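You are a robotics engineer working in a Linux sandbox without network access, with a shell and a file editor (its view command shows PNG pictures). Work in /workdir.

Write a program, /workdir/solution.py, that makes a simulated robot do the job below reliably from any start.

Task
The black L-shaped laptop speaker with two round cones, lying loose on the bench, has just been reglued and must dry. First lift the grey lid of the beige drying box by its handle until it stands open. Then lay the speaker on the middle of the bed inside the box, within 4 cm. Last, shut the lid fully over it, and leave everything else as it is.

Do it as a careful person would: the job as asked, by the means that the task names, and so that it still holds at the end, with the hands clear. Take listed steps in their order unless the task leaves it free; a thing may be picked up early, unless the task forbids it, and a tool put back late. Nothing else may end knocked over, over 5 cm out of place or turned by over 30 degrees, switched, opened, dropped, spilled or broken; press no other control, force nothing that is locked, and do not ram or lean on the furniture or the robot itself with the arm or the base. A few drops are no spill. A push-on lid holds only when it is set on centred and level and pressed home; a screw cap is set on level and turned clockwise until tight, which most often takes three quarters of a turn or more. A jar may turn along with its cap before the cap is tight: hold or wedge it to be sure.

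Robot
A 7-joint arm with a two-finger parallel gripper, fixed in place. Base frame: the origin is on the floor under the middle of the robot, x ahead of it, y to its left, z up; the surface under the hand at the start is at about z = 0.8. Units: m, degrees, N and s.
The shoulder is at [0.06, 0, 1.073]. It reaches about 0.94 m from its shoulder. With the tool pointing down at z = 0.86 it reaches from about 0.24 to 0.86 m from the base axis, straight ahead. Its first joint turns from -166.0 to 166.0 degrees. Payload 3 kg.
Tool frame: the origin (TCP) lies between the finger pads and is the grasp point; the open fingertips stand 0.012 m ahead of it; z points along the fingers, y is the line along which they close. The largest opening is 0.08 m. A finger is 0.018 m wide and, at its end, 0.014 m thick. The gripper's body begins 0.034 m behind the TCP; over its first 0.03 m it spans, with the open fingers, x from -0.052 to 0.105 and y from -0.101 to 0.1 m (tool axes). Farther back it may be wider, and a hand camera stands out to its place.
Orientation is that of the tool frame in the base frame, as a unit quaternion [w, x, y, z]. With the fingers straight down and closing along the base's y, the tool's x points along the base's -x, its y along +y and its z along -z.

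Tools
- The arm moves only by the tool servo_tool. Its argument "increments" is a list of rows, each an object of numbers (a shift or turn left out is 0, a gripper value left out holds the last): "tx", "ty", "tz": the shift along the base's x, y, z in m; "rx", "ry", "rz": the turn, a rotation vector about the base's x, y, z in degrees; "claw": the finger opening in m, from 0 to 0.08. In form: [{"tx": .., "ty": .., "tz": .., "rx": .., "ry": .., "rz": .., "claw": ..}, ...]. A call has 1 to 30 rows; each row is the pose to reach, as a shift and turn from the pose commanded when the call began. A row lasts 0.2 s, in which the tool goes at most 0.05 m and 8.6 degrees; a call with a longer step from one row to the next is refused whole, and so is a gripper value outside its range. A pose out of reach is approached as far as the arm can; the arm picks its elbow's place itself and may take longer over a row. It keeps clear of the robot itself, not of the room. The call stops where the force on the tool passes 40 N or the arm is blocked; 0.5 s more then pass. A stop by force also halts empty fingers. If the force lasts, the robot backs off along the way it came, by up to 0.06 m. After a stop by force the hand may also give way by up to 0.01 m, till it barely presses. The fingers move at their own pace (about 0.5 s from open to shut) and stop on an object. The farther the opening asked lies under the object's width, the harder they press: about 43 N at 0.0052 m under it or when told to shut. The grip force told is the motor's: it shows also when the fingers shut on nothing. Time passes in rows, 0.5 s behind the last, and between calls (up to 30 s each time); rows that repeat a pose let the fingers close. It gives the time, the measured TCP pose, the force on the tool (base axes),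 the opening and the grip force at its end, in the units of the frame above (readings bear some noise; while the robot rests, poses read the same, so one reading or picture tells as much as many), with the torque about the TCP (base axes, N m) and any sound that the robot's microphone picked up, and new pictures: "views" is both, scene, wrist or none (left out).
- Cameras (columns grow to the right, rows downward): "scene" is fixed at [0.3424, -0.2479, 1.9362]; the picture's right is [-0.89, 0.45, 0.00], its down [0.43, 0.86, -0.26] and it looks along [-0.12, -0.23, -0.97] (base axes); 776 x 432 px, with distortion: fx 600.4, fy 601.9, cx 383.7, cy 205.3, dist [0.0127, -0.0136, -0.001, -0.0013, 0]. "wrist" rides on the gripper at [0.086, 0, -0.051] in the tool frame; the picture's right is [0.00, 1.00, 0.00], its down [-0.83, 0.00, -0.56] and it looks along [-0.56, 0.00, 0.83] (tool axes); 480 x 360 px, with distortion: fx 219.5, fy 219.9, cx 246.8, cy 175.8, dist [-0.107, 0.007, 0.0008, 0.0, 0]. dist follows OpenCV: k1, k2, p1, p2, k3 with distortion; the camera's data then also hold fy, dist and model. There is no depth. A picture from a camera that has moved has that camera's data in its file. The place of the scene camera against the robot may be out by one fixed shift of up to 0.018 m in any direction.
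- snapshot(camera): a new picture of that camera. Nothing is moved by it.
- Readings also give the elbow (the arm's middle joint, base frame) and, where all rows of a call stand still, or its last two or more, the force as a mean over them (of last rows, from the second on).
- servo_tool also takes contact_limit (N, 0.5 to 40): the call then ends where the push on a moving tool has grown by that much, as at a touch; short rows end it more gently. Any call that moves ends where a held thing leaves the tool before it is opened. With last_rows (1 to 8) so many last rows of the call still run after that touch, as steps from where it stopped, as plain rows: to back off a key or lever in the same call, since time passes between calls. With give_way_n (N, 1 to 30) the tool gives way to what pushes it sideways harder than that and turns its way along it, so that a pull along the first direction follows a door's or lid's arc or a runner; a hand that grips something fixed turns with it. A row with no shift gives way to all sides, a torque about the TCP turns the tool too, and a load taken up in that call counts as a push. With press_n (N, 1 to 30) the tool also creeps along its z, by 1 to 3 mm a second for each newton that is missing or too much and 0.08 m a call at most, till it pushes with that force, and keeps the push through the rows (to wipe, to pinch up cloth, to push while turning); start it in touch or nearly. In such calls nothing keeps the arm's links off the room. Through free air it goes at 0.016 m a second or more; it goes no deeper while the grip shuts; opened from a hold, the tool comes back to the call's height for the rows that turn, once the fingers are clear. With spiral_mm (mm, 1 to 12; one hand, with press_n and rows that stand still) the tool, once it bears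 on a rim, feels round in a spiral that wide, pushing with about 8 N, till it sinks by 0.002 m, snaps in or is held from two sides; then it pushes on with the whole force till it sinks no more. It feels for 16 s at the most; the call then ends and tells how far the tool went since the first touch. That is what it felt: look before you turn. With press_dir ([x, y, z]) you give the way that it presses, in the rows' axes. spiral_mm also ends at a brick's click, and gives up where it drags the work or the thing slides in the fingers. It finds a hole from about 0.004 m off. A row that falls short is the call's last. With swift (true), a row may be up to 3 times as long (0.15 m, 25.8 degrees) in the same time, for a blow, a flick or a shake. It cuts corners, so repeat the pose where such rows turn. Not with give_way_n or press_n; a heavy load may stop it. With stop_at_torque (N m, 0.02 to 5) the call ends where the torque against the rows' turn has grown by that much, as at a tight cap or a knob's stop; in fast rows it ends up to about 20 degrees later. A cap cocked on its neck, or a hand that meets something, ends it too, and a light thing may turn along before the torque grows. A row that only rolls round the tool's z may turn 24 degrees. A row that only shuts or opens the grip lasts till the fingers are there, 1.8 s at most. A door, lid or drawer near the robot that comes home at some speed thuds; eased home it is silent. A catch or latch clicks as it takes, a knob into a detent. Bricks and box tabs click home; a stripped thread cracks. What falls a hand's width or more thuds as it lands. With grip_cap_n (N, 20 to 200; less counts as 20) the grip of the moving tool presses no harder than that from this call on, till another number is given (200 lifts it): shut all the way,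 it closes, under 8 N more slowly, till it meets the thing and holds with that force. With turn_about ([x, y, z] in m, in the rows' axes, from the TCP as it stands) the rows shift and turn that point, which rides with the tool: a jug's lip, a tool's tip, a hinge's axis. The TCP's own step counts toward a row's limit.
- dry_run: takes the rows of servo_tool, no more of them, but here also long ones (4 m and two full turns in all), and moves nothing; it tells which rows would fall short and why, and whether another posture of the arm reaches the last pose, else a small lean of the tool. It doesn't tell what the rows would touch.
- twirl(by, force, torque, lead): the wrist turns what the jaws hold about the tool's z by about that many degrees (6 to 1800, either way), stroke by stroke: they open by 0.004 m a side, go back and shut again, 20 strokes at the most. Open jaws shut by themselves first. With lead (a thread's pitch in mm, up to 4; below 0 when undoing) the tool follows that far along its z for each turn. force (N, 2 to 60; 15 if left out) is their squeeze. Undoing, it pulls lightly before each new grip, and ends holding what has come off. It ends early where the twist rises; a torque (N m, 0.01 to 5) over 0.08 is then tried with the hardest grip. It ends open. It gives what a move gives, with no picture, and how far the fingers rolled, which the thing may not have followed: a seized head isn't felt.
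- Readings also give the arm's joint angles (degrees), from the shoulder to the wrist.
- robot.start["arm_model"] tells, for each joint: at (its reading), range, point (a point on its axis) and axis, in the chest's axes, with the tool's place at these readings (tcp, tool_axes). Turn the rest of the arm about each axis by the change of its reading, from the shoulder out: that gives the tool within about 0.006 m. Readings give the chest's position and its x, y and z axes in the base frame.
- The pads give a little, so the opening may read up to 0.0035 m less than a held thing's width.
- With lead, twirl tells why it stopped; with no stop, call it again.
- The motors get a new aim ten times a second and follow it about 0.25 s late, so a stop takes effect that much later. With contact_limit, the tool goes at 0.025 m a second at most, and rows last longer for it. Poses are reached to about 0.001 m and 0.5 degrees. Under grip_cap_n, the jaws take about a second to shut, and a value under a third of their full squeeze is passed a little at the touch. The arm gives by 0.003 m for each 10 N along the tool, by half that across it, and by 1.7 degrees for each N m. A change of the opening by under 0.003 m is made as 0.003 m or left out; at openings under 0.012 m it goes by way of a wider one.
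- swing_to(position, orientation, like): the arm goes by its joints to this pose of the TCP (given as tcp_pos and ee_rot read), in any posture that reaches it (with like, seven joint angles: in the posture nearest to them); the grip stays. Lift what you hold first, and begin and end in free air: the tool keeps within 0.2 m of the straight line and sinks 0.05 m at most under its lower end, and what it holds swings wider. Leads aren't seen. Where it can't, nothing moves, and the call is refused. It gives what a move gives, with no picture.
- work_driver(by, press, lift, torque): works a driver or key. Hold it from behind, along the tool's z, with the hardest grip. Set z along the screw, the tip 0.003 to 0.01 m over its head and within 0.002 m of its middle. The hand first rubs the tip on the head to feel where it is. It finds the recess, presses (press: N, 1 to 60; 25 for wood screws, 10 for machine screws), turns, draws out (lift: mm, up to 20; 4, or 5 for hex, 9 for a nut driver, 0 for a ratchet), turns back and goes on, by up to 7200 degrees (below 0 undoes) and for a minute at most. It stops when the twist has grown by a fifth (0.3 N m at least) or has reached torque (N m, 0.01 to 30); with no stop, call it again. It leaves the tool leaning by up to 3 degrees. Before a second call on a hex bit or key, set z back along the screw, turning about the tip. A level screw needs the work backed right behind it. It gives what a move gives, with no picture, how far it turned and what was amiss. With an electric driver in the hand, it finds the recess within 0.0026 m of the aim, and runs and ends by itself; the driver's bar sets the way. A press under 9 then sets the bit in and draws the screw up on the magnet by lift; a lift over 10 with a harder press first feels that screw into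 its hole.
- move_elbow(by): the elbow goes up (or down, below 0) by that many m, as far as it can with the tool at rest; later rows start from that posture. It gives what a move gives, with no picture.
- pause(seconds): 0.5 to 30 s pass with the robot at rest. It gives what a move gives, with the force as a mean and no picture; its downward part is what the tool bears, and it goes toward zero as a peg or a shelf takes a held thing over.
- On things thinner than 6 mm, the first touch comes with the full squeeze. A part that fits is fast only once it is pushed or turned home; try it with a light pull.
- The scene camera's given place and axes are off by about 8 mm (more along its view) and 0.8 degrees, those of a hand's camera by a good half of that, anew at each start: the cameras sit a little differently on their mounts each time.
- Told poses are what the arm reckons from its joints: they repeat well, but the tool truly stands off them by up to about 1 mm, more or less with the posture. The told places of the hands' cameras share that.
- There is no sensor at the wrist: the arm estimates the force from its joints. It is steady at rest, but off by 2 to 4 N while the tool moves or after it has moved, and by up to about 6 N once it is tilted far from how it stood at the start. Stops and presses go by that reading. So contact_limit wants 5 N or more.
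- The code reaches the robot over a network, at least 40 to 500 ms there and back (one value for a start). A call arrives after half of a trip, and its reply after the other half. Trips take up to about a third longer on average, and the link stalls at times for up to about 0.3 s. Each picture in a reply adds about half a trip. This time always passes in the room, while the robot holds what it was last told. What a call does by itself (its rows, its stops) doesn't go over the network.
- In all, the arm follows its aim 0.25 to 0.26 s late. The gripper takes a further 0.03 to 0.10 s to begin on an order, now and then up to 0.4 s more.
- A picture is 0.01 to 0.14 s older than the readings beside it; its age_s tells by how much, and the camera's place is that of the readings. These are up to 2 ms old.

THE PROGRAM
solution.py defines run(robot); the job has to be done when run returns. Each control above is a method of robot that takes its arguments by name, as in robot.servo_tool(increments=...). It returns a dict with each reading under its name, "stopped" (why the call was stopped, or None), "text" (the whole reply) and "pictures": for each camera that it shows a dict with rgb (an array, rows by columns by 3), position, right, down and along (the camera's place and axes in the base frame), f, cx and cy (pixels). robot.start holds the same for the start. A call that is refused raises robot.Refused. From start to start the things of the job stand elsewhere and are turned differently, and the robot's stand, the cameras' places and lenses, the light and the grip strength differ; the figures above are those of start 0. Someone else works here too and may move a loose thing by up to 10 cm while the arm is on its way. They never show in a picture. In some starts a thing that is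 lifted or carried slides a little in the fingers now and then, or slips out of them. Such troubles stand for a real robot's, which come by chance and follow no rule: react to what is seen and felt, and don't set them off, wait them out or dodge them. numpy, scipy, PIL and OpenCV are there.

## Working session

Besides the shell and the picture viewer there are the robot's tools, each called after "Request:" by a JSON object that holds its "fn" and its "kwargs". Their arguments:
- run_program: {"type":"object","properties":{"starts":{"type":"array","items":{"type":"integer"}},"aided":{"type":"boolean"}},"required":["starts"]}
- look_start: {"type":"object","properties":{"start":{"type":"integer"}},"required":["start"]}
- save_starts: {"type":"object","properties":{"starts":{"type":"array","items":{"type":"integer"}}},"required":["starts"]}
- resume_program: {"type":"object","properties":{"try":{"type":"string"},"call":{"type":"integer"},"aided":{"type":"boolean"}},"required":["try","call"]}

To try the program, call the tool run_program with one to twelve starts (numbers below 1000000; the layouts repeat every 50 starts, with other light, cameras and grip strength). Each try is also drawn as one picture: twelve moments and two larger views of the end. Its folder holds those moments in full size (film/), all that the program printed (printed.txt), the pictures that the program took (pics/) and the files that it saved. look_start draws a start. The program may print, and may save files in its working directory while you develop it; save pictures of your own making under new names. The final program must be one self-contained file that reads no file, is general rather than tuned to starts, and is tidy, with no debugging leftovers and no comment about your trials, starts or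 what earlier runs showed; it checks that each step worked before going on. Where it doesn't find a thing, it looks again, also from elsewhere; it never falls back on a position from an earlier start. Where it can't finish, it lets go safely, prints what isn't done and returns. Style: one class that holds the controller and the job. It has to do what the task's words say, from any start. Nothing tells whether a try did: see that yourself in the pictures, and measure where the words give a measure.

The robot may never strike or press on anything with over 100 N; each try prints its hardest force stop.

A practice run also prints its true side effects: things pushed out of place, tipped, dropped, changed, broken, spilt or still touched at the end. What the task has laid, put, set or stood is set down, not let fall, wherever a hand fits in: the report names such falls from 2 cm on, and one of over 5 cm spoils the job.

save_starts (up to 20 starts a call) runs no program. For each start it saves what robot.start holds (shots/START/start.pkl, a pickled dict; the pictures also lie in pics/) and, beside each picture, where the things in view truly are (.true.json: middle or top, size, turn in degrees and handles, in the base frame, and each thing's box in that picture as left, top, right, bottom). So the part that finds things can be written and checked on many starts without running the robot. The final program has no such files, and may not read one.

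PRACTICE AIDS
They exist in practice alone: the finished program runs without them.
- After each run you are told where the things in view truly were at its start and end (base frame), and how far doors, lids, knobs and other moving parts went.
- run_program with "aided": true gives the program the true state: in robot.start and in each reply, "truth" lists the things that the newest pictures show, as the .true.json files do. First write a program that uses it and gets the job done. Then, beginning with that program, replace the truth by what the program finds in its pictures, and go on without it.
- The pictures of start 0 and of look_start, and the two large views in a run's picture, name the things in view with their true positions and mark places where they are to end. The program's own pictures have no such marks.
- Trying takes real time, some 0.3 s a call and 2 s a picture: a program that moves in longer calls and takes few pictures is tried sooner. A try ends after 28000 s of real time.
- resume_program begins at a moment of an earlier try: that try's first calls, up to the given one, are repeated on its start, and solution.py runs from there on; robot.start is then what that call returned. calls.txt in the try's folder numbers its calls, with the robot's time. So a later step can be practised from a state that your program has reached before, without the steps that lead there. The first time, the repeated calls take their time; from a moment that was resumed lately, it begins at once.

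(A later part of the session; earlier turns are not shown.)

Request:
{"fn": "run_program", "kwargs": {"starts": [0,2,5,7,23,19], "aided": true}}

```text
start 0: the program ran to its end; ended at 228 s after 123 calls; force stops 0; side effects: none; picture: runs/010_start0/film.png
truly, at the start (base frame, m): glue drying box lid middle [0.494, -0.748, 0.866], turned to -0.0 degrees (shut 0.0, open 100.0); left-channel speaker middle [0.072, -0.287, 0.805], turned -169.0 degrees; glue drying box bed top [0.495, -0.749, 0.836], turned -135.0 degrees; index card middle [0.463, -0.3, 0.801], turned -45.0 degrees; rubber stamp middle [0.516, -0.396, 0.833], turned -135.0 degrees; fault note middle [0.41, -0.452, 0.802], turned -127.0 degrees
truly, at the end (base frame, m): glue drying box lid middle [0.494, -0.748, 0.866], turned to -0.0 degrees (shut 0.0, open 100.0); glue drying box bed top [0.495, -0.749, 0.836], turned -135.0 degrees; bottom cover middle [0.32, -0.531, 0.802], turned -133.0 degrees; fault note middle [0.41, -0.452, 0.802], turned -127.0 degrees; screw tray middle [0.067, -0.711, 0.804], turned -135.0 degrees; right-hand laptop fan middle [-0.071, -0.594, 0.804], turned -135.0 degrees; right-hand fan wheel middle [-0.071, -0.594, 0.804], turned to -0.0 degrees (shut 0.0, open 360.0); index card middle [0.463, -0.3, 0.801], turned -45.0 degrees; rubber stamp middle [0.516, -0.396, 0.833], turned -135.0 degrees; star driver middle [0.269, -0.827, 0.872], turned -135.0 degrees; glue drying box power key middle [0.508, -0.617, 0.836], slid to -0.0 (shut 0.0, open 0.002); battery link middle [0.06, -0.752, 0.804], turned -127.0 degrees; five point driver middle [0.244, -0.852, 0.872], turned -135.0 degrees
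truly, parts that move: glue drying box lid turns from 0 (shut) to 100 (open) degrees: -0 at the start, -0 to 98.2 on the way, -0 at the end; right-hand fan wheel turns from 0 (shut) to 360 (open) degrees: -0 at the start, -0 to -0 on the way, -0 at the end; glue drying box power key slides from 0 (shut) to 2 (open) mm: -0 at the start, -0 to -0 on the way, -0 at the end; desk lamp switch slides from 0 (shut) to 2 (open) mm: -0 at the start, -0 to -0 on the way, -0 at the end
END t 227.3 calls 123

start 2: the program ran to its end; ended at 171 s after 106 calls; force stops 0; side effects: none; picture: runs/010_start2/film.png
truly, at the start (base frame, m): glue drying box lid middle [0.07, -0.878, 0.866], turned to -0.0 degrees (shut 0.0, open 100.0); left-channel speaker middle [0.098, -0.282, 0.805], turned -174.0 degrees; glue drying box bed top [0.07, -0.88, 0.836], turned 180.0 degrees; right-hand fan wheel middle [-0.22, -0.37, 0.804], turned to -0.0 degrees (shut 0.0, open 360.0); right-hand laptop fan middle [-0.221, -0.37, 0.804], turned 180.0 degrees; screw tray middle [-0.205, -0.55, 0.804], turned 180.0 degrees
truly, at the end (base frame, m): glue drying box lid middle [0.07, -0.878, 0.866], turned to 0.3 degrees (shut 0.0, open 100.0); glue drying box bed top [0.07, -0.879, 0.836], turned -180.0 degrees; bottom cover middle [0.1, -0.601, 0.802], turned -178.0 degrees; fault note middle [0.22, -0.61, 0.802], turned -172.0 degrees; screw tray middle [-0.205, -0.55, 0.804], turned 180.0 degrees; right-hand laptop fan middle [-0.221, -0.37, 0.804], turned 180.0 degrees; right-hand fan wheel middle [-0.22, -0.37, 0.804], turned to -0.0 degrees (shut 0.0, open 360.0); index card middle [0.365, -0.54, 0.801], turned -90.0 degrees; rubber stamp middle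 [0.335, -0.645, 0.833], turned 180.0 degrees; star driver middle [-0.145, -0.775, 0.872], turned 180.0 degrees; glue drying box power key middle [0.173, -0.795, 0.836], slid to -0.0 (shut 0.0, open 0.002); battery link middle [-0.239, -0.574, 0.804], turned -172.0 degrees; five point driver middle [-0.181, -0.775, 0.872], turned 180.0 degrees
truly, parts that move: glue drying box lid turns from 0 (shut) to 100 (open) degrees: -0 at the start, -0 to 98.5 on the way, 0.3 at the end; right-hand fan wheel turns from 0 (shut) to 360 (open) degrees: -0 at the start, -0 to -0 on the way, -0 at the end; glue drying box power key slides from 0 (shut) to 2 (open) mm: -0 at the start, -0 to -0 on the way, -0 at the end; desk lamp switch slides from 0 (shut) to 2 (open) mm: -0 at the start, -0 to -0 on the way, -0 at the end
END t 170.5 calls 106

start 5: the program ran to its end; ended at 435 s after 274 calls; force stops 0; side effects: none; picture: runs/010_start5/film.png
truly, at the start (base frame, m): glue drying box lid middle [0.878, 0.32, 0.866], turned to -0.0 degrees (shut 0.0, open 100.0); left-channel speaker middle [0.25, 0.281, 0.805], turned -101.0 degrees; glue drying box bed top [0.88, 0.32, 0.836], turned -90.0 degrees; right-hand fan wheel middle [0.37, 0.03, 0.804], turned to -0.0 degrees (shut 0.0, open 360.0); right-hand laptop fan middle [0.37, 0.029, 0.804], turned -90.0 degrees; battery link middle [0.574, 0.011, 0.804], turned -82.0 degrees; screw tray middle [0.55, 0.045, 0.804], turned -90.0 degrees; laptop middle [0.613, -0.25, 0.813], turned -90.0 degrees; port board middle [0.682, -0.092, 0.817], turned -90.0 degrees; flat driver middle [0.776, -0.004, 0.872], turned -90.0 degrees; cross driver middle [0.776, 0.033, 0.872], turned -90.0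 degrees; logic board middle [0.669, -0.274, 0.814], turned -90.0 degrees; five point driver middle [0.775, 0.069, 0.872], turned -90.0 degrees; star driver middle [0.775, 0.105, 0.872], turned -90.0 degrees
truly, at the end (base frame, m): glue drying box lid middle [0.941, 0.32, 0.923], turned to 97.8 degrees (shut 0.0, open 100.0); left-channel speaker middle [0.599, 0.319, 0.807], turned -91.0 degrees; glue drying box bed top [0.88, 0.32, 0.836], turned -90.0 degrees; bottom cover middle [0.601, 0.35, 0.802], turned -88.0 degrees; fault note middle [0.61, 0.47, 0.802], turned -82.0 degrees; screw tray middle [0.55, 0.045, 0.804], turned -90.0 degrees; right-hand laptop fan middle [0.37, 0.029, 0.804], turned -90.0 degrees; right-hand fan wheel middle [0.37, 0.03, 0.804], turned to -0.0 degrees (shut 0.0, open 360.0); index card middle [0.54, 0.615, 0.801], turned 0.0 degrees; rubber stamp middle [0.645, 0.585, 0.833], turned -90.0 degrees; star driver middle [0.775, 0.105, 0.872], turned -90.0 degrees; glue drying box power key middle [0.795, 0.423, 0.836], slid to -0.0 (shut 0.0, open 0.002); battery link middle [0.574, 0.011, 0.804], turned -82.0 degrees; five point driver middle [0.775, 0.069, 0.872], turned -90.0 degrees
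truly, parts that move: glue drying box lid turns from 0 (shut) to 100 (open) degrees: -0 at the start, -0 to 97.8 on the way, 97.8 at the end; right-hand fan wheel turns from 0 (shut) to 360 (open) degrees: -0 at the start, -0 to -0 on the way, -0 at the end; glue drying box power key slides from 0 (shut) to 2 (open) mm: -0 at the start, -0 to -0 on the way, -0 at the end; desk lamp switch slides from 0 (shut) to 2 (open) mm: -0 at the start, -0 to -0 on the way, -0 at the end
Not done: laying the speaker on the bed, shutting the lid (the speaker would not come to lie on the bed).
END t 434.9 calls 274

start 7: the program ran to its end; ended at 191 s after 108 calls; force stops 0; side effects: none; picture: runs/010_start7/film.png
truly, at the start (base frame, m): glue drying box lid middle [0.847, -0.394, 0.866], turned to -0.0 degrees (shut 0.0, open 100.0); left-channel speaker middle [0.362, 0.015, 0.805], turned -141.0 degrees; glue drying box bed top [0.848, -0.395, 0.836], turned -135.0 degrees; laptop middle [0.257, -0.61, 0.813], turned -135.0 degrees; port board middle [0.417, -0.547, 0.817], turned -135.0 degrees; battery link middle [0.414, -0.398, 0.804], turned -127.0 degrees; laptop lid middle [0.256, -0.609, 0.802], turned to -0.0 degrees (shut 0.0, open 125.0); flat driver middle [0.546, -0.552, 0.872], turned -135.0 degrees; screw tray middle [0.421, -0.357, 0.804], turned -135.0 degrees; cross driver middle [0.573, -0.525, 0.872], turned -135.0 degrees; logic board middle [0.279, -0.667, 0.814], turned -135.0 degrees; five point driver middle [0.597, -0.499, 0.872], turned -135.0 degrees; right-hand fan wheel middle [0.283, -0.24, 0.804], turned to -0.0 degrees (shut 0.0, open 360.0); right-hand laptop fan middle [0.282, -0.241, 0.804], turned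 -135.0 degrees; star driver middle [0.623, -0.473, 0.872], turned -135.0 degrees; driver block middle [0.583, -0.513, 0.821], turned -135.0 degrees
truly, at the end (base frame, m): glue drying box lid middle [0.847, -0.394, 0.866], turned to -0.0 degrees (shut 0.0, open 100.0); glue drying box bed top [0.848, -0.395, 0.836], turned -135.0 degrees; bottom cover middle [0.673, -0.177, 0.802], turned -133.0 degrees; fault note middle [0.764, -0.099, 0.802], turned -127.0 degrees; screw tray middle [0.421, -0.357, 0.804], turned -135.0 degrees; right-hand laptop fan middle [0.282, -0.241, 0.804], turned -135.0 degrees; right-hand fan wheel middle [0.283, -0.24, 0.804], turned to -0.0 degrees (shut 0.0, open 360.0); index card middle [0.817, 0.053, 0.801], turned -45.0 degrees; rubber stamp middle [0.87, -0.042, 0.833], turned -135.0 degrees; star driver middle [0.623, -0.473, 0.872], turned -135.0 degrees; glue drying box power key middle [0.861, -0.263, 0.836], slid to -0.0 (shut 0.0, open 0.002); battery link middle [0.414, -0.398, 0.804], turned -127.0 degrees; five point driver middle [0.597, -0.499, 0.872], turned -135.0 degrees
truly, parts that move: glue drying box lid turns from 0 (shut) to 100 (open) degrees: -0 at the start, -0 to 96.4 on the way, -0 at the end; laptop lid turns from 0 (shut) to 125 (open) degrees: -0 at the start, -0 to -0 on the way, -0 at the end; right-hand fan wheel turns from 0 (shut) to 360 (open) degrees: -0 at the start, -0 to -0 on the way, -0 at the end; glue drying box power key slides from 0 (shut) to 2 (open) mm: -0 at the start, -0 to -0 on the way, -0 at the end; desk lamp switch slides from 0 (shut) to 2 (open) mm: -0 at the start, -0 to -0 on the way, -0 at the end
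END t 191.1 calls 108

start 23: the program ran to its end; ended at 187 s after 110 calls; force stops 0; side effects: none; picture: runs/010_start23/film.png
truly, at the start (base frame, m): glue drying box lid middle [0.17, -0.878, 0.866], turned to -0.0 degrees (shut 0.0, open 100.0); left-channel speaker middle [0.019, -0.295, 0.805], turned 113.0 degrees; glue drying box bed top [0.17, -0.88, 0.836], turned 180.0 degrees; battery link middle [-0.139, -0.574, 0.804], turned -172.0 degrees; screw tray middle [-0.105, -0.55, 0.804], turned -180.0 degrees; flat driver middle [-0.154, -0.776, 0.872], turned -180.0 degrees; right-hand fan wheel middle [-0.12, -0.37, 0.804], turned to -0.0 degrees (shut 0.0, open 360.0); right-hand laptop fan middle [-0.121, -0.37, 0.804], turned -180.0 degrees; cross driver middle [-0.117, -0.776, 0.872], turned 180.0 degrees; five point driver middle [-0.081, -0.775, 0.872], turned -180.0 degrees; star driver middle [-0.045, -0.775, 0.872], turned -180.0 degrees; port board middle [-0.242, -0.682, 0.817], turned 180.0 degrees; driver block middle [-0.1, -0.775, 0.821], turned -180.0 degrees; laptop middle [-0.4, -0.613, 0.813], turned 180.0 degrees
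truly, at the end (base frame, m): glue drying box lid middle [0.17, -0.878, 0.867], turned to 0.4 degrees (shut 0.0, open 100.0); glue drying box bed top [0.17, -0.88, 0.836], turned -180.0 degrees; bottom cover middle [0.2, -0.601, 0.802], turned -178.0 degrees; fault note middle [0.32, -0.61, 0.802], turned -172.0 degrees; screw tray middle [-0.105, -0.55, 0.804], turned -180.0 degrees; right-hand laptop fan middle [-0.121, -0.37, 0.804], turned -180.0 degrees; right-hand fan wheel middle [-0.12, -0.37, 0.804], turned to -0.0 degrees (shut 0.0, open 360.0); index card middle [0.465, -0.54, 0.801], turned -90.0 degrees; rubber stamp middle [0.435, -0.645, 0.833], turned -180.0 degrees; star driver middle [-0.045, -0.775, 0.872], turned -180.0 degrees; glue drying box power key middle [0.273, -0.795, 0.836], slid to -0.0 (shut 0.0, open 0.002); battery link middle [-0.139, -0.574, 0.804], turned -172.0 degrees; five point driver middle [-0.081, -0.775, 0.872], turned -180.0 degrees
truly, parts that move: glue drying box lid turns from 0 (shut) to 100 (open) degrees: -0 at the start, -0 to 95 on the way, 0.4 at the end; right-hand fan wheel turns from 0 (shut) to 360 (open) degrees: -0 at the start, -0 to -0 on the way, -0 at the end; glue drying box power key slides from 0 (shut) to 2 (open) mm: -0 at the start, -0 to -0 on the way, -0 at the end; desk lamp switch slides from 0 (shut) to 2 (open) mm: -0 at the start, -0 to -0 on the way, -0 at the end
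END t 187.2 calls 110

start 19: the program ran to its end; ended at 254 s after 162 calls; force stops 1, the hardest at 51 N; side effects: none; picture: runs/010_start19/film.png
truly, at the start (base frame, m): glue drying box lid middle [0.878, 0.12, 0.866], turned to -0.0 degrees (shut 0.0, open 100.0); left-channel speaker middle [0.38, 0.201, 0.805], turned -85.0 degrees; glue drying box bed top [0.88, 0.12, 0.836], turned -90.0 degrees; bottom cover middle [0.601, 0.15, 0.802], turned -88.0 degrees; right-hand laptop fan middle [0.37, -0.171, 0.804], turned -90.0 degrees; right-hand fan wheel middle [0.37, -0.17, 0.804], turned to -0.0 degrees (shut 0.0, open 360.0); fault note middle [0.61, 0.27, 0.802], turned -82.0 degrees; screw tray middle [0.55, -0.155, 0.804], turned -90.0 degrees
truly, at the end (base frame, m): glue drying box lid middle [0.878, 0.12, 0.866], turned to -0.0 degrees (shut 0.0, open 100.0); glue drying box bed top [0.88, 0.12, 0.836], turned -90.0 degrees; bottom cover middle [0.601, 0.15, 0.802], turned -88.0 degrees; fault note middle [0.61, 0.27, 0.802], turned -82.0 degrees; screw tray middle [0.55, -0.155, 0.804], turned -90.0 degrees; right-hand laptop fan middle [0.37, -0.171, 0.804], turned -90.0 degrees; right-hand fan wheel middle [0.37, -0.17, 0.804], turned to -0.0 degrees (shut 0.0, open 360.0); index card middle [0.54, 0.415, 0.801], turned 0.0 degrees; rubber stamp middle [0.645, 0.385, 0.833], turned -90.0 degrees; star driver middle [0.775, -0.095, 0.872], turned -90.0 degrees; glue drying box power key middle [0.795, 0.223, 0.836], slid to -0.0 (shut 0.0, open 0.002); battery link middle [0.574, -0.189, 0.804], turned -82.0 degrees; five point driver middle [0.775, -0.131, 0.872], turned -90.0 degrees
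truly, parts that move: glue drying box lid turns from 0 (shut) to 100 (open) degrees: -0 at the start, -0 to 98.3 on the way, -0 at the end; right-hand fan wheel turns from 0 (shut) to 360 (open) degrees: -0 at the start, -0 to -0 on the way, -0 at the end; glue drying box power key slides from 0 (shut) to 2 (open) mm: -0 at the start, -0 to -0 on the way, -0 at the end; desk lamp switch slides from 0 (shut) to 2 (open) mm: -0 at the start, -0 to -0 on the way, -0 at the end
END t 253.6 calls 162
```

```bash
cd /workdir && cat > dev/log.sh <<'E'
#!/bin/bash
# usage: log.sh dir [grep -v pattern]
grep -v "${2:-zzzz}" runs/$1/log.txt | sed -e 's/stopped=stopped in row \([0-9]*\): the force on the tool changed[^F]*/TOUCH\1 /' -e 's/stopped=stopped in row \([0-9]*\): the held thing left[^F]*/SLIP\1 /' -e 's/  */ /g' | cut -c1-200
E
chmod +x dev/log.sh; dev/log.sh 010_start5 "<genexpr>" | head -48; echo; dev/log.sh 010_start19 "<genexpr>"
```

```text
#10 survey True coarse err [15.1 -9.9 0. ] [0. 0. 0.] fine err [ 1.5 -1.8 0. ] [0. 0. 0.1] mount [ 0.0014 -0.0004 -0.0082 0.2593 0.2253 -0.1107]
#13 t=27.4 lid True -0.2 true -0.0 err [ 1.8 -1.9 0. ] [0. 0. 0.1]
#22 t=47.1 lid True 51.8 true 51.5 err [ 1.8 -1.1 0. ] [0. 0. 0.2]
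#29 t=60.2 lid True 76.6 true 76.2 err [ 1.5 -2. 0. ] [0. 0. 0.1]
#35 t=71.9 lid True 97.8 true 97.8 err [ 1.8 -2. 0. ] [0. 0. 0.]
#37 stand_by [1.9, 46.3, 31.2, 71.8, -39.3, 50.8, -48.1] -> [-19.2, -10.5, 55.4, 125.5, 10.0, 60.9, 30.6]
#40 t=84.6 FOUND at [-0.63 -0.038 0. ] [ -0. -0. -11.] err [ 2. -1.2 0.4] [ 0. -0.1 0.1] 0
#41 grip -6.8 pitch 18
#43 still_there 0.91 at [-0.63 -0.038 -0. ] chg [-0. -0.1 -0.5] [-0. -0.3 -0. ] err [ 2. -1.2 -0.1] [-0. -0.3 0. ] 0
#48 still_held 0.65 at [-0.629 -0.038 0.025] chg [ 0.9 0.8 -0.4] [ 0.1 0.9 -0. ] err [ 2.6 -0.5 -1.5] [0.2 0.6 0.1] 0
#48 PARK from 0.629 q=[-15.6, -24.5, 95.4, 165.7, 23.9, 15.7, 74.4]
#50 set_down (0.803,) open 0.0375 q=[-106.2, -35.4, 142.7, 122.3, 20.9, 16.7, 31.5]
 #51 servo_tool t=106.1 TOUCH6 F=[0.3, 0.7, 0.5] p=[0.5762, 0.3351, 0.8171] q=[-109.6, -37.8, 146.5, 121.5, 20.8, 14.2, 32.1]
 #51 move short: err [-0. -0.2 -0.2] [-0.2 -0.1 -0.1] q=[-109.6, -37.8, 146.5, 121.5, 20.8, 14.2, 32.1]
#55 stand_by [-101.6, -30.2, 137.0, 123.3, 16.7, 21.3, 33.7] -> [-11.2, -8.7, 48.0, 125.4, 7.2, 60.8, 32.8]
#58 t=117.4 FOUND at [-0.282 -0.002 0.001] [-0. 0. 0.] err [ 1.9 -2.3 -0.5] [-0.1 0.1 0.5] 0
#59 grip -6.8 pitch 18
#61 still_there 0.83 at [-0.282 -0.002 0.001] chg [ 0. 0.3 -0.2] [-0. -0.1 0.1] err [ 1.9 -2. -0.7] [-0.2 0. 0.6] 0
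#66 still_held 0.84 at [-0.284 0. 0.026] chg [-1.6 1.5 0.8] [0.2 1.4 0.8] err [-0.8 0.2 -0.1] [0.1 1.4 0.3] 0
#66 PARK from 0.284 q=[15.1, 29.5, 17.4, 119.2, -49.2, 25.4, 79.1]
#68 set_down (0.803,) open 0.0373 q=[15.2, 30.0, 17.3, 118.6, -52.5, 25.5, 83.2]
 #69 servo_tool t=133.9 TOUCH6 F=[1.4, 0.1, 1.4] p=[0.5793, 0.3344, 0.8162] q=[16.8, 32.9, 15.1, 117.4, -55.2, 23.8, 85.8]
 #69 move short: err [-0.8 0.1 -1.2] [-0. -0. -0.] q=[16.8, 32.9, 15.1, 117.4, -55.2, 23.8, 85.8]
#73 stand_by [12.8, 24.1, 20.6, 120.4, -45.7, 28.7, 77.1] -> [-10.1, -8.5, 46.8, 125.5, 7.2, 60.7, 32.6]
#76 t=143.8 FOUND at [-0.278 -0.003 0.001] [-0. -0. -0.] err [ 1.7 -2.3 -0.5] [-0.2 -0.1 0.8] 0
#77 grip -6.8 pitch 18
#79 still_there 0.84 at [-0.278 -0.003 0.001] chg [ 0. 0.3 -0.3] [0.2 0.2 0.1] err [ 1.7 -2. -0.8] [-0. 0.1 0.9] 0
#84 still_held 0.91 at [-0.279 -0.001 0.025] chg [-1.3 1.3 0.5] [-0. -0.1 0.7] err [-0.2 0.3 -0.3] [ 0.1 -0.2 0.6] 0
#84 PARK from 0.279 q=[13.4, 30.1, 19.0, 118.4, -49.2, 26.3, 79.4]
#86 set_down (0.803,) open 0.0373 q=[13.7, 30.2, 18.9, 118.2, -49.2, 26.6, 80.0]
#91 stand_by [11.6, 24.6, 22.0, 119.7, -42.9, 29.8, 74.6] -> [-11.2, -8.8, 47.8, 125.5, 7.6, 60.8, 32.3]
#94 t=169.8 FOUND at [-0.278 -0.003 0.001] [ 0. -0. -0.] err [ 1.9 -2.8 -0.8] [ 0.2 -0.2 0.7] 0
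#95 grip -6.8 pitch 18
#97 still_there 0.84 at [-0.278 -0.002 0.001] chg [-0.1 0.3 -0. ] [-0. -0.4 0.1] err [ 1.8 -2.5 -0.8] [ 0.2 -0.5 0.8] 0
 #101 servo_tool t=181.8 SLIP4 F=[-0.1, -0.9, 1.4] p=[0.5796, 0.3329, 0.8421] q=[13.8, 29.8, 18.4, 118.7, -50.4, 25.6, 80.8]
 #101 move short: err [-0.4 -0.7 -0.5] [-0. -0.1 0.1] q=[13.8, 29.8, 18.4, 118.7, -50.4, 25.6, 80.8]
#101 set_down () open 0.0 q=[13.8, 29.8, 18.4, 118.7, -50.4, 25.6, 80.8]
#105 stand_by [10.0, 21.4, 23.8, 120.7, -40.6, 30.8, 72.2] -> [-10.6, -8.9, 47.3, 125.7, 7.5, 60.4, 32.7]
#108 t=191.3 FOUND at [-0.281 -0.003 0.001] [ 0. 0. -0.] err [ 1.1 -2.4 -0.4] [0.1 0.1 0.7] 0
#109 grip -6.8 pitch 18
#111 still_there 0.83 at [-0.281 -0.003 0.002] chg [-0.3 -0.2 0.3] [0.3 0.3 0.2] err [ 0.8 -2.6 -0. ] [0.5 0.4 0.9] 0
#116 still_held 0.87 at [-0.283 -0.002 0.026] chg [-2.3 1.4 -0.2] [-0.2 -0.2 0.4] err [-1.3 -0. 0.1] [0.3 0.2 1.3] 0
#116 PARK from 0.283 q=[12.7, 29.7, 19.6, 119.2, -49.3, 25.5, 79.5]
#118 set_down (0.803,) open 0.0373 q=[13.2, 30.4, 19.3, 118.2, -49.5, 26.2, 79.6]
#123 stand_by [10.9, 24.6, 22.6, 119.7, -43.0, 29.6, 73.9] -> [-10.2, -8.8, 46.9, 125.5, 7.3, 60.6, 32.7]
#126 t=217.3 FOUND at [-0.277 -0.002 0.001] [-0. -0. -0.] err [ 1.8 -2.4 -0.9] [-0.2 -0.1 0.8] 0
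#127 grip -6.8 pitch 18
#129 still_there 0.84 at [-0.277 -0.002 0.001] chg [-0.1 0.2 -0. ] [-0.1 -0.5 0. ] err [ 1.7 -2.2 -0.9] [-0.3 -0.6 0.9] 0

#10 survey True coarse err [-20.1 15. 0. ] [0. 0. 0.] fine err [-0. 0.1 0. ] [0. 0. 0.1] mount [-0.0007 -0.002 0.0065 0.0865 0.1731 -0.0709]
#13 t=23.2 lid True -0.1 true -0.0 err [0. 0. 0.] [0. 0. 0.]
#22 t=41.2 lid True 51.5 true 51.4 err [0.3 0.2 0. ] [0. 0. 0.1]
#29 t=55.4 lid True 88.4 true 88.7 err [0.1 0.2 0. ] [0. 0. 0.1]
#35 t=64.7 lid True 97.7 true 98.2 err [0.2 0.3 0. ] [0. 0. 0.]
#36 stand_by [-9.2, 32.4, 20.2, 92.2, -21.7, 36.6, -69.2] -> [-1.9, -34.6, 21.2, 157.5, 9.5, 34.1, -79.1]
#39 t=73.8 FOUND at [-0.5 0.081 -0. ] [0. 0. 5.] err [-0. -0.1 -0.1] [0.1 0.1 0.1] 0
#40 grip -6.8 pitch 6
#42 still_there 0.93 at [-0.5 0.081 -0.001] chg [ 0. 0. -0.5] [-0.1 -0.3 -0.2] err [-0. -0. -0.6] [-0. -0.2 -0.1] 0
 #44 servo_tool t=82.3 TOUCH5 F=[-1.1, -0.2, 3.0] p=[0.3588, 0.2179, 0.8242] q=[-83.7, -8.0, 126.4, 163.6, 15.6, 7.5, 29.8]
 #44 move short: err [ -3.7 1.2 -10.5] [0.1 0. 0.2] q=[-83.7, -8.0, 126.4, 163.6, 15.6, 7.5, 29.8]
 #45 servo_tool t=83.3 TOUCH2 F=[-1.4, 0.6, 0.9] p=[0.3589, 0.2184, 0.8242] q=[-83.7, -8.1, 126.5, 163.5, 15.8, 7.5, 29.6]
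 #45 move short: err [ -3.8 1.7 -10.4] [ 0.1 0. -0.1] q=[-83.7, -8.1, 126.5, 163.5, 15.8, 7.5, 29.6]
#48 stand_by [-10.0, -17.4, 54.3, 163.8, 24.2, 24.0, 23.4] -> [-23.4, -28.2, 37.0, 141.6, 18.5, 63.0, 1.6]
#51 t=90.7 FOUND at [-0.549 0.063 -0.001] [ 0. -0. 1.] err [ 0.5 -0.4 -0.6] [ 0. -0.3 0.5] 0
#52 grip -6.8 pitch 0
#54 still_there 0.88 at [-0.549 0.063 -0.001] chg [-0.1 0.1 -0.3] [ 0.2 0.4 -0.1] err [ 0.4 -0.4 -0.8] [0.2 0.1 0.4] 0
 #57 servo_tool t=99.2 stopped=stopped in row 1: the force on the tool passed its limit at 51 N (the readings are from after the stop); the commanded pose is now the measured one F=[0.6, 0.6, 0.9] p=[
#61 stand_by [-93.9, 26.0, 121.0, 168.1, -42.3, 33.6, 72.8] -> [-23.6, -28.3, 37.2, 141.5, 18.8, 63.1, 1.4]
#64 t=112.0 FOUND at [-0.548 0.064 -0. ] [0. 0. 2.] err [ 0.7 -0.3 0.1] [0. 0. 0.4] 0
#65 grip -6.8 pitch 1
#67 still_there 0.91 at [-0.548 0.064 -0.001] chg [-0. 0. -0.8] [ 0. -0.3 -0. ] err [ 0.7 -0.3 -0.8] [ 0. -0.3 0.3] 0
 #71 servo_tool t=123.2 SLIP4 F=[-0.7, 0.1, -0.3] p=[0.3097, 0.2007, 0.839] q=[-14.2, -9.2, 61.8, 169.8, 27.4, 15.4, 25.5]
 #71 move short: err [-0.5 0.2 -0.2] [ 0.1 -0. 0.1] q=[-14.2, -9.2, 61.8, 169.8, 27.4, 15.4, 25.5]
#71 set_down () open 0.0 q=[-14.2, -9.2, 61.8, 169.8, 27.4, 15.4, 25.5]
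#75 stand_by [-0.2, -30.0, 48.7, 168.6, 36.4, 37.1, 18.9] -> [-23.3, -28.3, 36.9, 141.7, 18.8, 62.8, 1.4]
#78 t=131.7 FOUND at [-0.549 0.064 -0. ] [0. 0. 1.] err [ 0.6 -0. -0. ] [0. 0. 0.9] 0
#79 grip -6.8 pitch 1
#81 still_there 0.92 at [-0.549 0.064 -0.001] chg [-0. -0.2 -0.8] [-0.1 -0.3 -0. ] err [ 0.5 -0.2 -0.8] [-0.1 -0.3 0.8] 0
 #83 servo_tool t=140.0 TOUCH7 F=[0.6, 1.7, 0.4] p=[0.3093, 0.2011, 0.8126] q=[-27.1, 4.8, 57.8, 168.5, -31.5, 9.3, 67.6]
 #83 move short: err [ 0.3 -0.2 -0.2] [ 0. 0. -0.] q=[-27.1, 4.8, 57.8, 168.5, -31.5, 9.3, 67.6]
#86 still_held 0.76 at [-0.548 0.065 0.026] chg [0.9 1.6 0.5] [-0.4 -0.4 0.1] err [ 1.3 1.2 -0.7] [-0.7 -0.7 0.9] 0
 #88 servo_tool t=147.2 SLIP15 F=[0.0, -0.1, -0.5] p=[0.6416, 0.1355, 0.8381] q=[-27.1, 36.8, 41.0, 115.2, -36.5, 41.1, 41.6]
 #88 move short: err [25.2 -1.9 0.3] [ 0.1 0.3 -0.2] q=[-27.1, 36.8, 41.0, 115.2, -36.5, 41.1, 41.6]
#88 set_down () open 0.0 q=[-27.1, 36.8, 41.0, 115.2, -36.5, 41.1, 41.6]
#92 stand_by [-31.2, 28.8, 46.7, 115.9, -28.8, 46.7, 36.9] -> [-23.4, -28.3, 36.9, 141.6, 18.8, 63.0, 1.2]
#95 t=155.9 FOUND at [-0.279 -0.001 0. ] [ 0. 0. -0.] err [ 1. -1.1 -1.6] [ 0.1 0.2 -0.1] 0
#96 grip -6.8 pitch 6
#98 still_there 0.86 at [-0.279 -0.001 0.001] chg [-0.2 -0. 0.4] [ 0.1 -0.3 0.1] err [ 0.8 -1.1 -1.2] [ 0.2 -0.2 0. ] 0
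#103 still_held 0.81 at [-0.28 0.001 0.026] chg [ 0.7 1.8 -0.3] [-0.2 -1.2 -0. ] err [ 0.6 0.8 -1. ] [ 0. -1.3 -0. ] 0
 #105 servo_tool t=168.3 SLIP6 F=[0.4, 1.4, 0.2] p=[0.6674, 0.1355, 0.8402] q=[-14.4, 33.8, 27.5, 113.4, -29.0, 34.7, 37.0]
 #105 move short: err [0.1 0.5 0.2] [0. 0.3 0.1] q=[-14.4, 33.8, 27.5, 113.4, -29.0, 34.7, 37.0]
#105 set_down () open 0.0 q=[-14.4, 33.8, 27.5, 113.4, -29.0, 34.7, 37.0]
#109 stand_by [-17.4, 25.9, 31.5, 114.1, -22.7, 40.8, 32.7] -> [-23.5, -28.3, 37.0, 141.7, 18.8, 62.8, 1.1]
#112 t=177.2 FOUND at [-0.231 -0.003 0.001] [ 0. -0. -2.] err [ 0.5 -0.3 -1.3] [ 0. -0.3 -0. ] 2
#113 grip -6.8 pitch 6
#115 still_there 0.79 at [-0.231 -0.003 0.002] chg [-0.5 0. 0.8] [-0.2 -1.2 0.1] err [ 0. -0.3 -0.5] [-0.2 -1.5 0.1] 2
#120 still_held 0.73 at [-0.231 -0.001 0.025] chg [ 0.5 1.9 -0.5] [ 0.7 -0.9 -0.1] err [ 1.1 1. -1.4] [ 0.6 -2.4 1. ] 2
#123 still_held 0.78 at [-0.191 0. 0.026] chg [-1.4 0.4 0.4] [0.1 0.2 0.4] err [-1. 1.4 -1. ] [0.3 0. 1.5] 0
#126 still_held 0.54 at [-0. 0.001 0.077] chg [-2.1 0.8 1.5] [-0. 1. 0.] err [-3.1 2.2 -0.5] [-0.1 1. 1. ] 1
#128 set_down (0.8360000000000001,) open 0.0374 q=[-1.3, 64.1, 23.7, 48.8, -26.0, 65.1, 23.9]
#140 t=211.1 FOUND at [ 0.007 -0.003 0.035] [-0. -2. 1.] err [ 0.1 -1.1 -0.9] [-0.4 -2.3 0. ] 0
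#143 t=217.2 lid True 98.4 true 98.3 err [ 0. -0.2 0. ] [0. 0. 0.]
#150 t=231.8 lid True 42.8 true 42.7 err [-0. 0.2 0. ] [0. 0. 0.1]
#159 t=248.4 lid True -0.0 true -0.0 err [0.1 0.2 0. ] [0. 0. 0.1]
END t 253.6 calls 162
```

```bash
cd /workdir && grep "#5[5-9]" runs/010_start19/log.txt | cut -c1-400; sed -n 52,60p runs/010_start19/calls.txt | cut -c1-600; sed -n 64,70p runs/010_start5/calls.txt | cut -c1-300; for s in 0 2 7 23; do echo "== $s"; dev/log.sh 010_start$s "<genexpr>\|lid True\|survey\|still_there\|move short"; done
```

```text
   #57 servo_tool t=99.2 stopped=stopped in row 1: the force on the tool passed its limit at 51 N (the readings are from after the stop); the commanded pose is now the measured one F=[0.6, 0.6, 0.9] p=[0.3089, 0.1975, 0.8123] q=[-33.8, 5.0, 64.7, 168.8, -25.2, 10.1, 61.3]
52 92.8 s dry_run
53 94.8 s servo_tool
54 95.0 s snapshot
55 96.4 s servo_tool
56 98.3 s servo_tool
57 99.2 s servo_tool
58 100.6 s servo_tool
59 102.8 s servo_tool
60 105.0 s servo_tool
64 127.8 s servo_tool
65 129.5 s servo_tool
66 129.8 s snapshot
67 130.5 s dry_run
68 131.7 s servo_tool
69 133.9 s servo_tool
70 135.7 s servo_tool
== 0
#36 stand_by [-61.0, 40.9, -3.4, 75.4, 13.4, 43.4, -116.5] -> [-67.1, -21.0, -8.0, 147.2, 14.3, 35.2, -130.7]
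#39 t=84.6 FOUND at [-0.626 0.028 -0. ] [ 0. -0. -34.] err [ 0.5 -1. 0.3] [0.1 0. 0.4] 0
#40 grip -93.2 pitch -10
#47 still_held 0.88 at [-0.628 0.028 0.025] chg [ 0.3 -0.6 -0.1] [-0.1 -0.2 -0.1] err [ 0.2 -2.1 -1.8] [ 0. -0.2 0.1] 0
#47 PARK from 0.628 q=[-111.7, -6.1, 11.8, 168.3, 28.1, 23.3, 45.6]
 #49 servo_tool t=102.4 SLIP6 F=[0.3, -1.8, -0.8] p=[0.0606, -0.4178, 0.8404] q=[-111.7, 7.9, 19.9, 149.9, 14.5, 27.5, 55.7]
#49 set_down (0.803,) open 0.0 q=[-111.7, 7.9, 19.9, 149.9, 14.5, 27.5, 55.7]
#53 stand_by [-110.7, -3.9, 18.8, 149.3, 16.7, 39.6, 55.4] -> [-78.4, -12.6, 5.1, 133.0, 1.3, 59.3, -29.3]
#56 t=114.5 FOUND at [-0.559 0.005 -0. ] [ 0. -0. -21.] err [ 0.1 -1.6 0.3] [ 0. -0.1 0.7] 0
#57 grip -6.8 pitch 0
#64 still_held 0.79 at [-0.559 0.006 0.026] chg [-0.4 1.2 0.5] [-0. 0.5 -0.4] err [-0.2 0.7 0.1] [-0.1 0.2 0.4] 0
#64 PARK from 0.559 q=[-79.6, -4.2, -1.7, 168.9, -0.4, 15.3, -7.9]
 #66 servo_tool t=129.7 SLIP6 F=[-0.2, -0.4, -1.0] p=[0.2073, -0.4313, 0.8389] q=[-73.1, 11.2, 1.8, 145.8, -0.9, 23.0, -9.0]
#66 set_down (0.803,) open 0.0 q=[-73.1, 11.2, 1.8, 145.8, -0.9, 23.0, -9.0]
#69 stand_by [-72.5, 0.5, 1.4, 145.7, 0.1, 33.7, -9.8] -> [-71.7, -12.6, -1.4, 132.9, -0.3, 59.6, -11.4]
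#72 t=137.4 FOUND at [-0.478 0. -0. ] [ -0. -0. -18.] err [ 0.3 -0.9 0.2] [-0.1 -0.3 0.5] 0
#73 grip -6.8 pitch 13
#80 still_held 0.76 at [-0.479 0.002 0.026] chg [-1. 1.2 1.6] [-0. -0.4 0.2] err [-1. 0.6 0.6] [ 0. -0.9 0.2] 0
#83 still_held 0.88 at [-0.191 0.001 0.025] chg [-1.3 0.7 -0.1] [0.6 1.5 0.3] err [-2.5 1.7 0.1] [0.6 1.5 0.3] 1
#86 still_held 0.48 at [ 0.005 -0. 0.074] chg [ 3.3 -0.4 -1.5] [ 0.8 3.9 -0. ] err [-5.8 1.9 2.7] [0.9 3.8 1.2] 7
#88 set_down (0.8360000000000001,) open 0.0368 q=[-57.4, 64.9, -4.8, 46.6, 7.7, 54.8, -12.7]
 #89 servo_tool t=162.7 TOUCH9 F=[0.3, 1.5, 0.9] p=[0.4915, -0.7252, 0.8569] q=[-57.4, 68.1, -4.8, 45.5, 7.8, 52.8, -12.5]
 #90 servo_tool t=164.1 TOUCH3 F=[1.5, 0.9, -0.1] p=[0.4918, -0.7254, 0.8557] q=[-57.3, 67.7, -4.7, 46.6, 8.0, 51.6, -12.5]
#101 t=180.4 FOUND at [ 0.011 -0.004 0.034] [ 1. -3. 2.] err [ 0.6 -1.8 -1.4] [ 0.6 -2.9 0.6] 0
END t 227.3 calls 123
== 2
#37 stand_by [-119.3, 50.0, 42.8, 72.8, -40.8, 48.7, -72.0] -> [-119.8, -16.9, 29.3, 134.8, 9.3, 60.5, -6.2]
#40 t=76.6 FOUND at [-0.598 0.028 -0. ] [ 0. -0. 6.] err [ 0.6 -0.1 0.2] [ 0.1 -0.1 -0.1] 0
#41 grip -6.8 pitch -20
 #45 servo_tool t=84.1 TOUCH7 F=[-1.1, 0.7, 1.0] p=[0.1132, -0.263, 0.815] q=[-114.1, -1.0, 34.6, 166.2, 8.5, 34.3, 3.3]
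#48 still_held 0.86 at [-0.599 0.028 0.026] chg [-1.2 0.1 0.7] [0. 1.6 0.2] err [-0.5 -1.1 -0.5] [0.3 1.4 1. ] 0
#48 PARK from 0.599 q=[-111.8, -8.3, 34.1, 166.4, 14.0, 40.8, -0.3]
 #50 servo_tool t=89.9 SLIP9 F=[-0.5, 2.2, 0.4] p=[0.0965, -0.4685, 0.84] q=[-113.2, 20.8, 26.4, 129.4, -7.8, 50.9, 13.8]
#50 set_down (0.803,) open 0.0 q=[-113.2, 20.8, 26.4, 129.4, -7.8, 50.9, 13.8]
#53 stand_by [-113.6, 11.5, 27.3, 128.6, -2.3, 59.6, 10.2] -> [-113.1, -3.8, 23.0, 120.3, 3.4, 81.9, 3.2]
#56 t=96.7 FOUND at [-0.437 0.01 0. ] [ 0. -0. -2.] err [ 0.9 -0.1 0.4] [ 0.2 -0.2 0.2] 0
#57 grip -6.8 pitch 18
#64 still_held 0.82 at [-0.439 0.012 0.026] chg [-1.6 1.6 0.5] [ 0.2 -0.6 -0. ] err [-1.1 2.2 -0.3] [-0. -0.2 -0. ] 0
#67 still_held 0.93 at [-0.189 0. 0.024] chg [ 0.7 -0.2 -0.4] [-0. 0.5 -0.1] err [ 0.5 1.1 -0.4] [-0.1 0.3 0. ] 0
#70 still_held 0.66 at [ 0.002 -0. 0.077] chg [ 0.2 -0.5 0.3] [-0.2 -0.3 -0.2] err [ 0.7 1.1 -1. ] [-0.5 -1.1 -0.1] 1
#72 set_down (0.8360000000000001,) open 0.0372 q=[-100.4, 69.4, 28.5, 44.3, -34.5, 53.1, 17.8]
#82 t=125.3 FOUND at [ 0.003 -0.001 0.035] [2. 0. 4.] err [ 1.4 0.1 -0.3] [ 1.8 -0. 1.6] 0
END t 170.5 calls 106
== 7
#37 stand_by [-45.2, 46.0, 29.4, 71.8, -36.7, 49.3, -52.3] -> [-64.8, -12.2, 51.3, 127.3, 10.6, 60.7, 25.9]
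#40 t=82.7 FOUND at [-0.635 -0.054 -0. ] [-0. -0. -6.] err [0.1 0.1 0.1] [-0.1 -0.3 -0.4] 0
#41 grip -6.8 pitch -10
#48 still_held 0.86 at [-0.635 -0.054 0.026] chg [-0.9 0.5 0.8] [0.2 0.8 0.4] err [-0.6 0.6 -0.6] [0.1 0.7 0.2] 0
#48 PARK from 0.635 q=[-57.2, -15.7, 71.6, 166.4, 50.0, 32.6, 25.4]
#50 set_down (0.803,) open 0.0374 q=[-52.0, 40.5, 38.0, 105.4, -24.0, 51.6, 49.6]
 #51 servo_tool t=102.5 TOUCH6 F=[-0.3, 0.0, 0.0] p=[0.65, -0.1717, 0.8158] q=[-51.5, 43.5, 37.3, 104.8, -26.3, 50.0, 50.7]
#55 stand_by [-53.9, 36.0, 40.7, 105.4, -20.9, 55.9, 48.3] -> [-66.0, -12.7, 52.3, 127.3, 11.3, 60.9, 25.3]
#58 t=111.5 FOUND at [-0.278 0. 0. ] [ 0. 0. -0.] err [ 0.7 0.3 -1.3] [0.1 0.1 0.6] 0
#59 grip -6.8 pitch 18
#66 still_held 0.80 at [-0.275 0.002 0.025] chg [ 3.2 1.9 -0.9] [ 0.8 -1.1 1.5] err [ 3.1 1.4 -2. ] [ 0.5 -1.4 2.1] 0
#69 still_held 0.85 at [-0.191 -0. 0.026] chg [-0.9 0.5 0.5] [-0.2 1.1 0. ] err [ 2.5 2. -1.8] [-0.3 1. 1.9] 2
#72 still_held 0.76 at [ 0.003 -0. 0.08 ] chg [-0.2 0. 0.4] [-0. -0.5 0. ] err [ 2.4 2. -1. ] [-0.6 -5.3 2.1] 4
#74 set_down (0.8360000000000001,) open 0.0372 q=[-33.4, 69.6, 23.2, 42.7, -39.5, 52.5, 42.2]
#84 t=141.8 FOUND at [ 0.002 -0.002 0.036] [ 3. -4. 1.] err [ 1.4 -0.1 0.3] [ 2.8 -3.7 1. ] 0
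END t 191.1 calls 108
== 23
#37 stand_by [-105.0, 47.8, 32.7, 70.8, -35.1, 48.0, -66.8] -> [-120.7, -16.9, 41.7, 132.4, 12.6, 60.9, 3.5]
#40 t=81.5 FOUND at [-0.586 -0.15 -0. ] [ 0. 0. -67.] err [-0.1 -0.3 0.2] [0.1 0.2 0.2] 0
#41 grip -6.8 pitch -20
#48 still_held 0.73 at [-0.587 -0.15 0.024] chg [ 0.5 0.4 -1.1] [1.3 4.3 0.2] err [ 0.7 -0.7 -2.6] [1.5 4.5 1.3] 0
#48 PARK from 0.587 q=[-125.7, -6.0, 29.3, 165.5, 40.3, 34.6, 30.2]
#50 set_down (0.803,) open 0.0374 q=[-106.5, 38.2, 30.9, 103.6, -16.6, 59.0, 28.9]
 #51 servo_tool t=100.4 TOUCH6 F=[-0.6, -0.4, 1.9] p=[0.1874, -0.5812, 0.8182] q=[-105.4, 40.4, 29.5, 103.4, -17.4, 56.9, 29.2]
#55 stand_by [-106.4, 33.0, 31.1, 103.5, -13.0, 63.4, 27.2] -> [-119.6, -16.5, 40.8, 132.5, 12.1, 60.8, 3.7]
#58 t=109.4 FOUND at [-0.281 -0. 0. ] [ 0. 0. -1.] err [ 1. 0. -1.4] [0.2 0.2 0.7] 0
#59 grip -6.8 pitch 18
#66 still_held 0.85 at [-0.282 0.001 0.025] chg [-0.3 0.8 0.3] [-0.3 0.1 -0.1] err [ 0.3 1.1 -0.4] [-0.2 0.2 0.6] 0
#69 still_held 0.93 at [-0.19 0.001 0.024] chg [-0.3 0.6 -0.2] [-0.1 0.7 -0. ] err [ 0.6 1.8 -1.2] [-0.3 0.7 0.7] 0
#72 still_held 0.69 at [ 0. -0.001 0.078] chg [-2. -0.6 0.2] [-0.1 -2. -0.3] err [-1.7 0.7 -0.5] [-0.6 -5.1 -0.4] 4
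#74 set_down (0.8360000000000001,) open 0.0373 q=[-91.0, 69.8, 23.2, 43.0, -32.2, 49.2, 24.6]
#84 t=138.8 FOUND at [ 0.005 -0.001 0.036] [ 1. -1. 3.] err [ 0.3 0. -0.2] [ 1. -1. 0.8] 0
END t 187.2 calls 110
```

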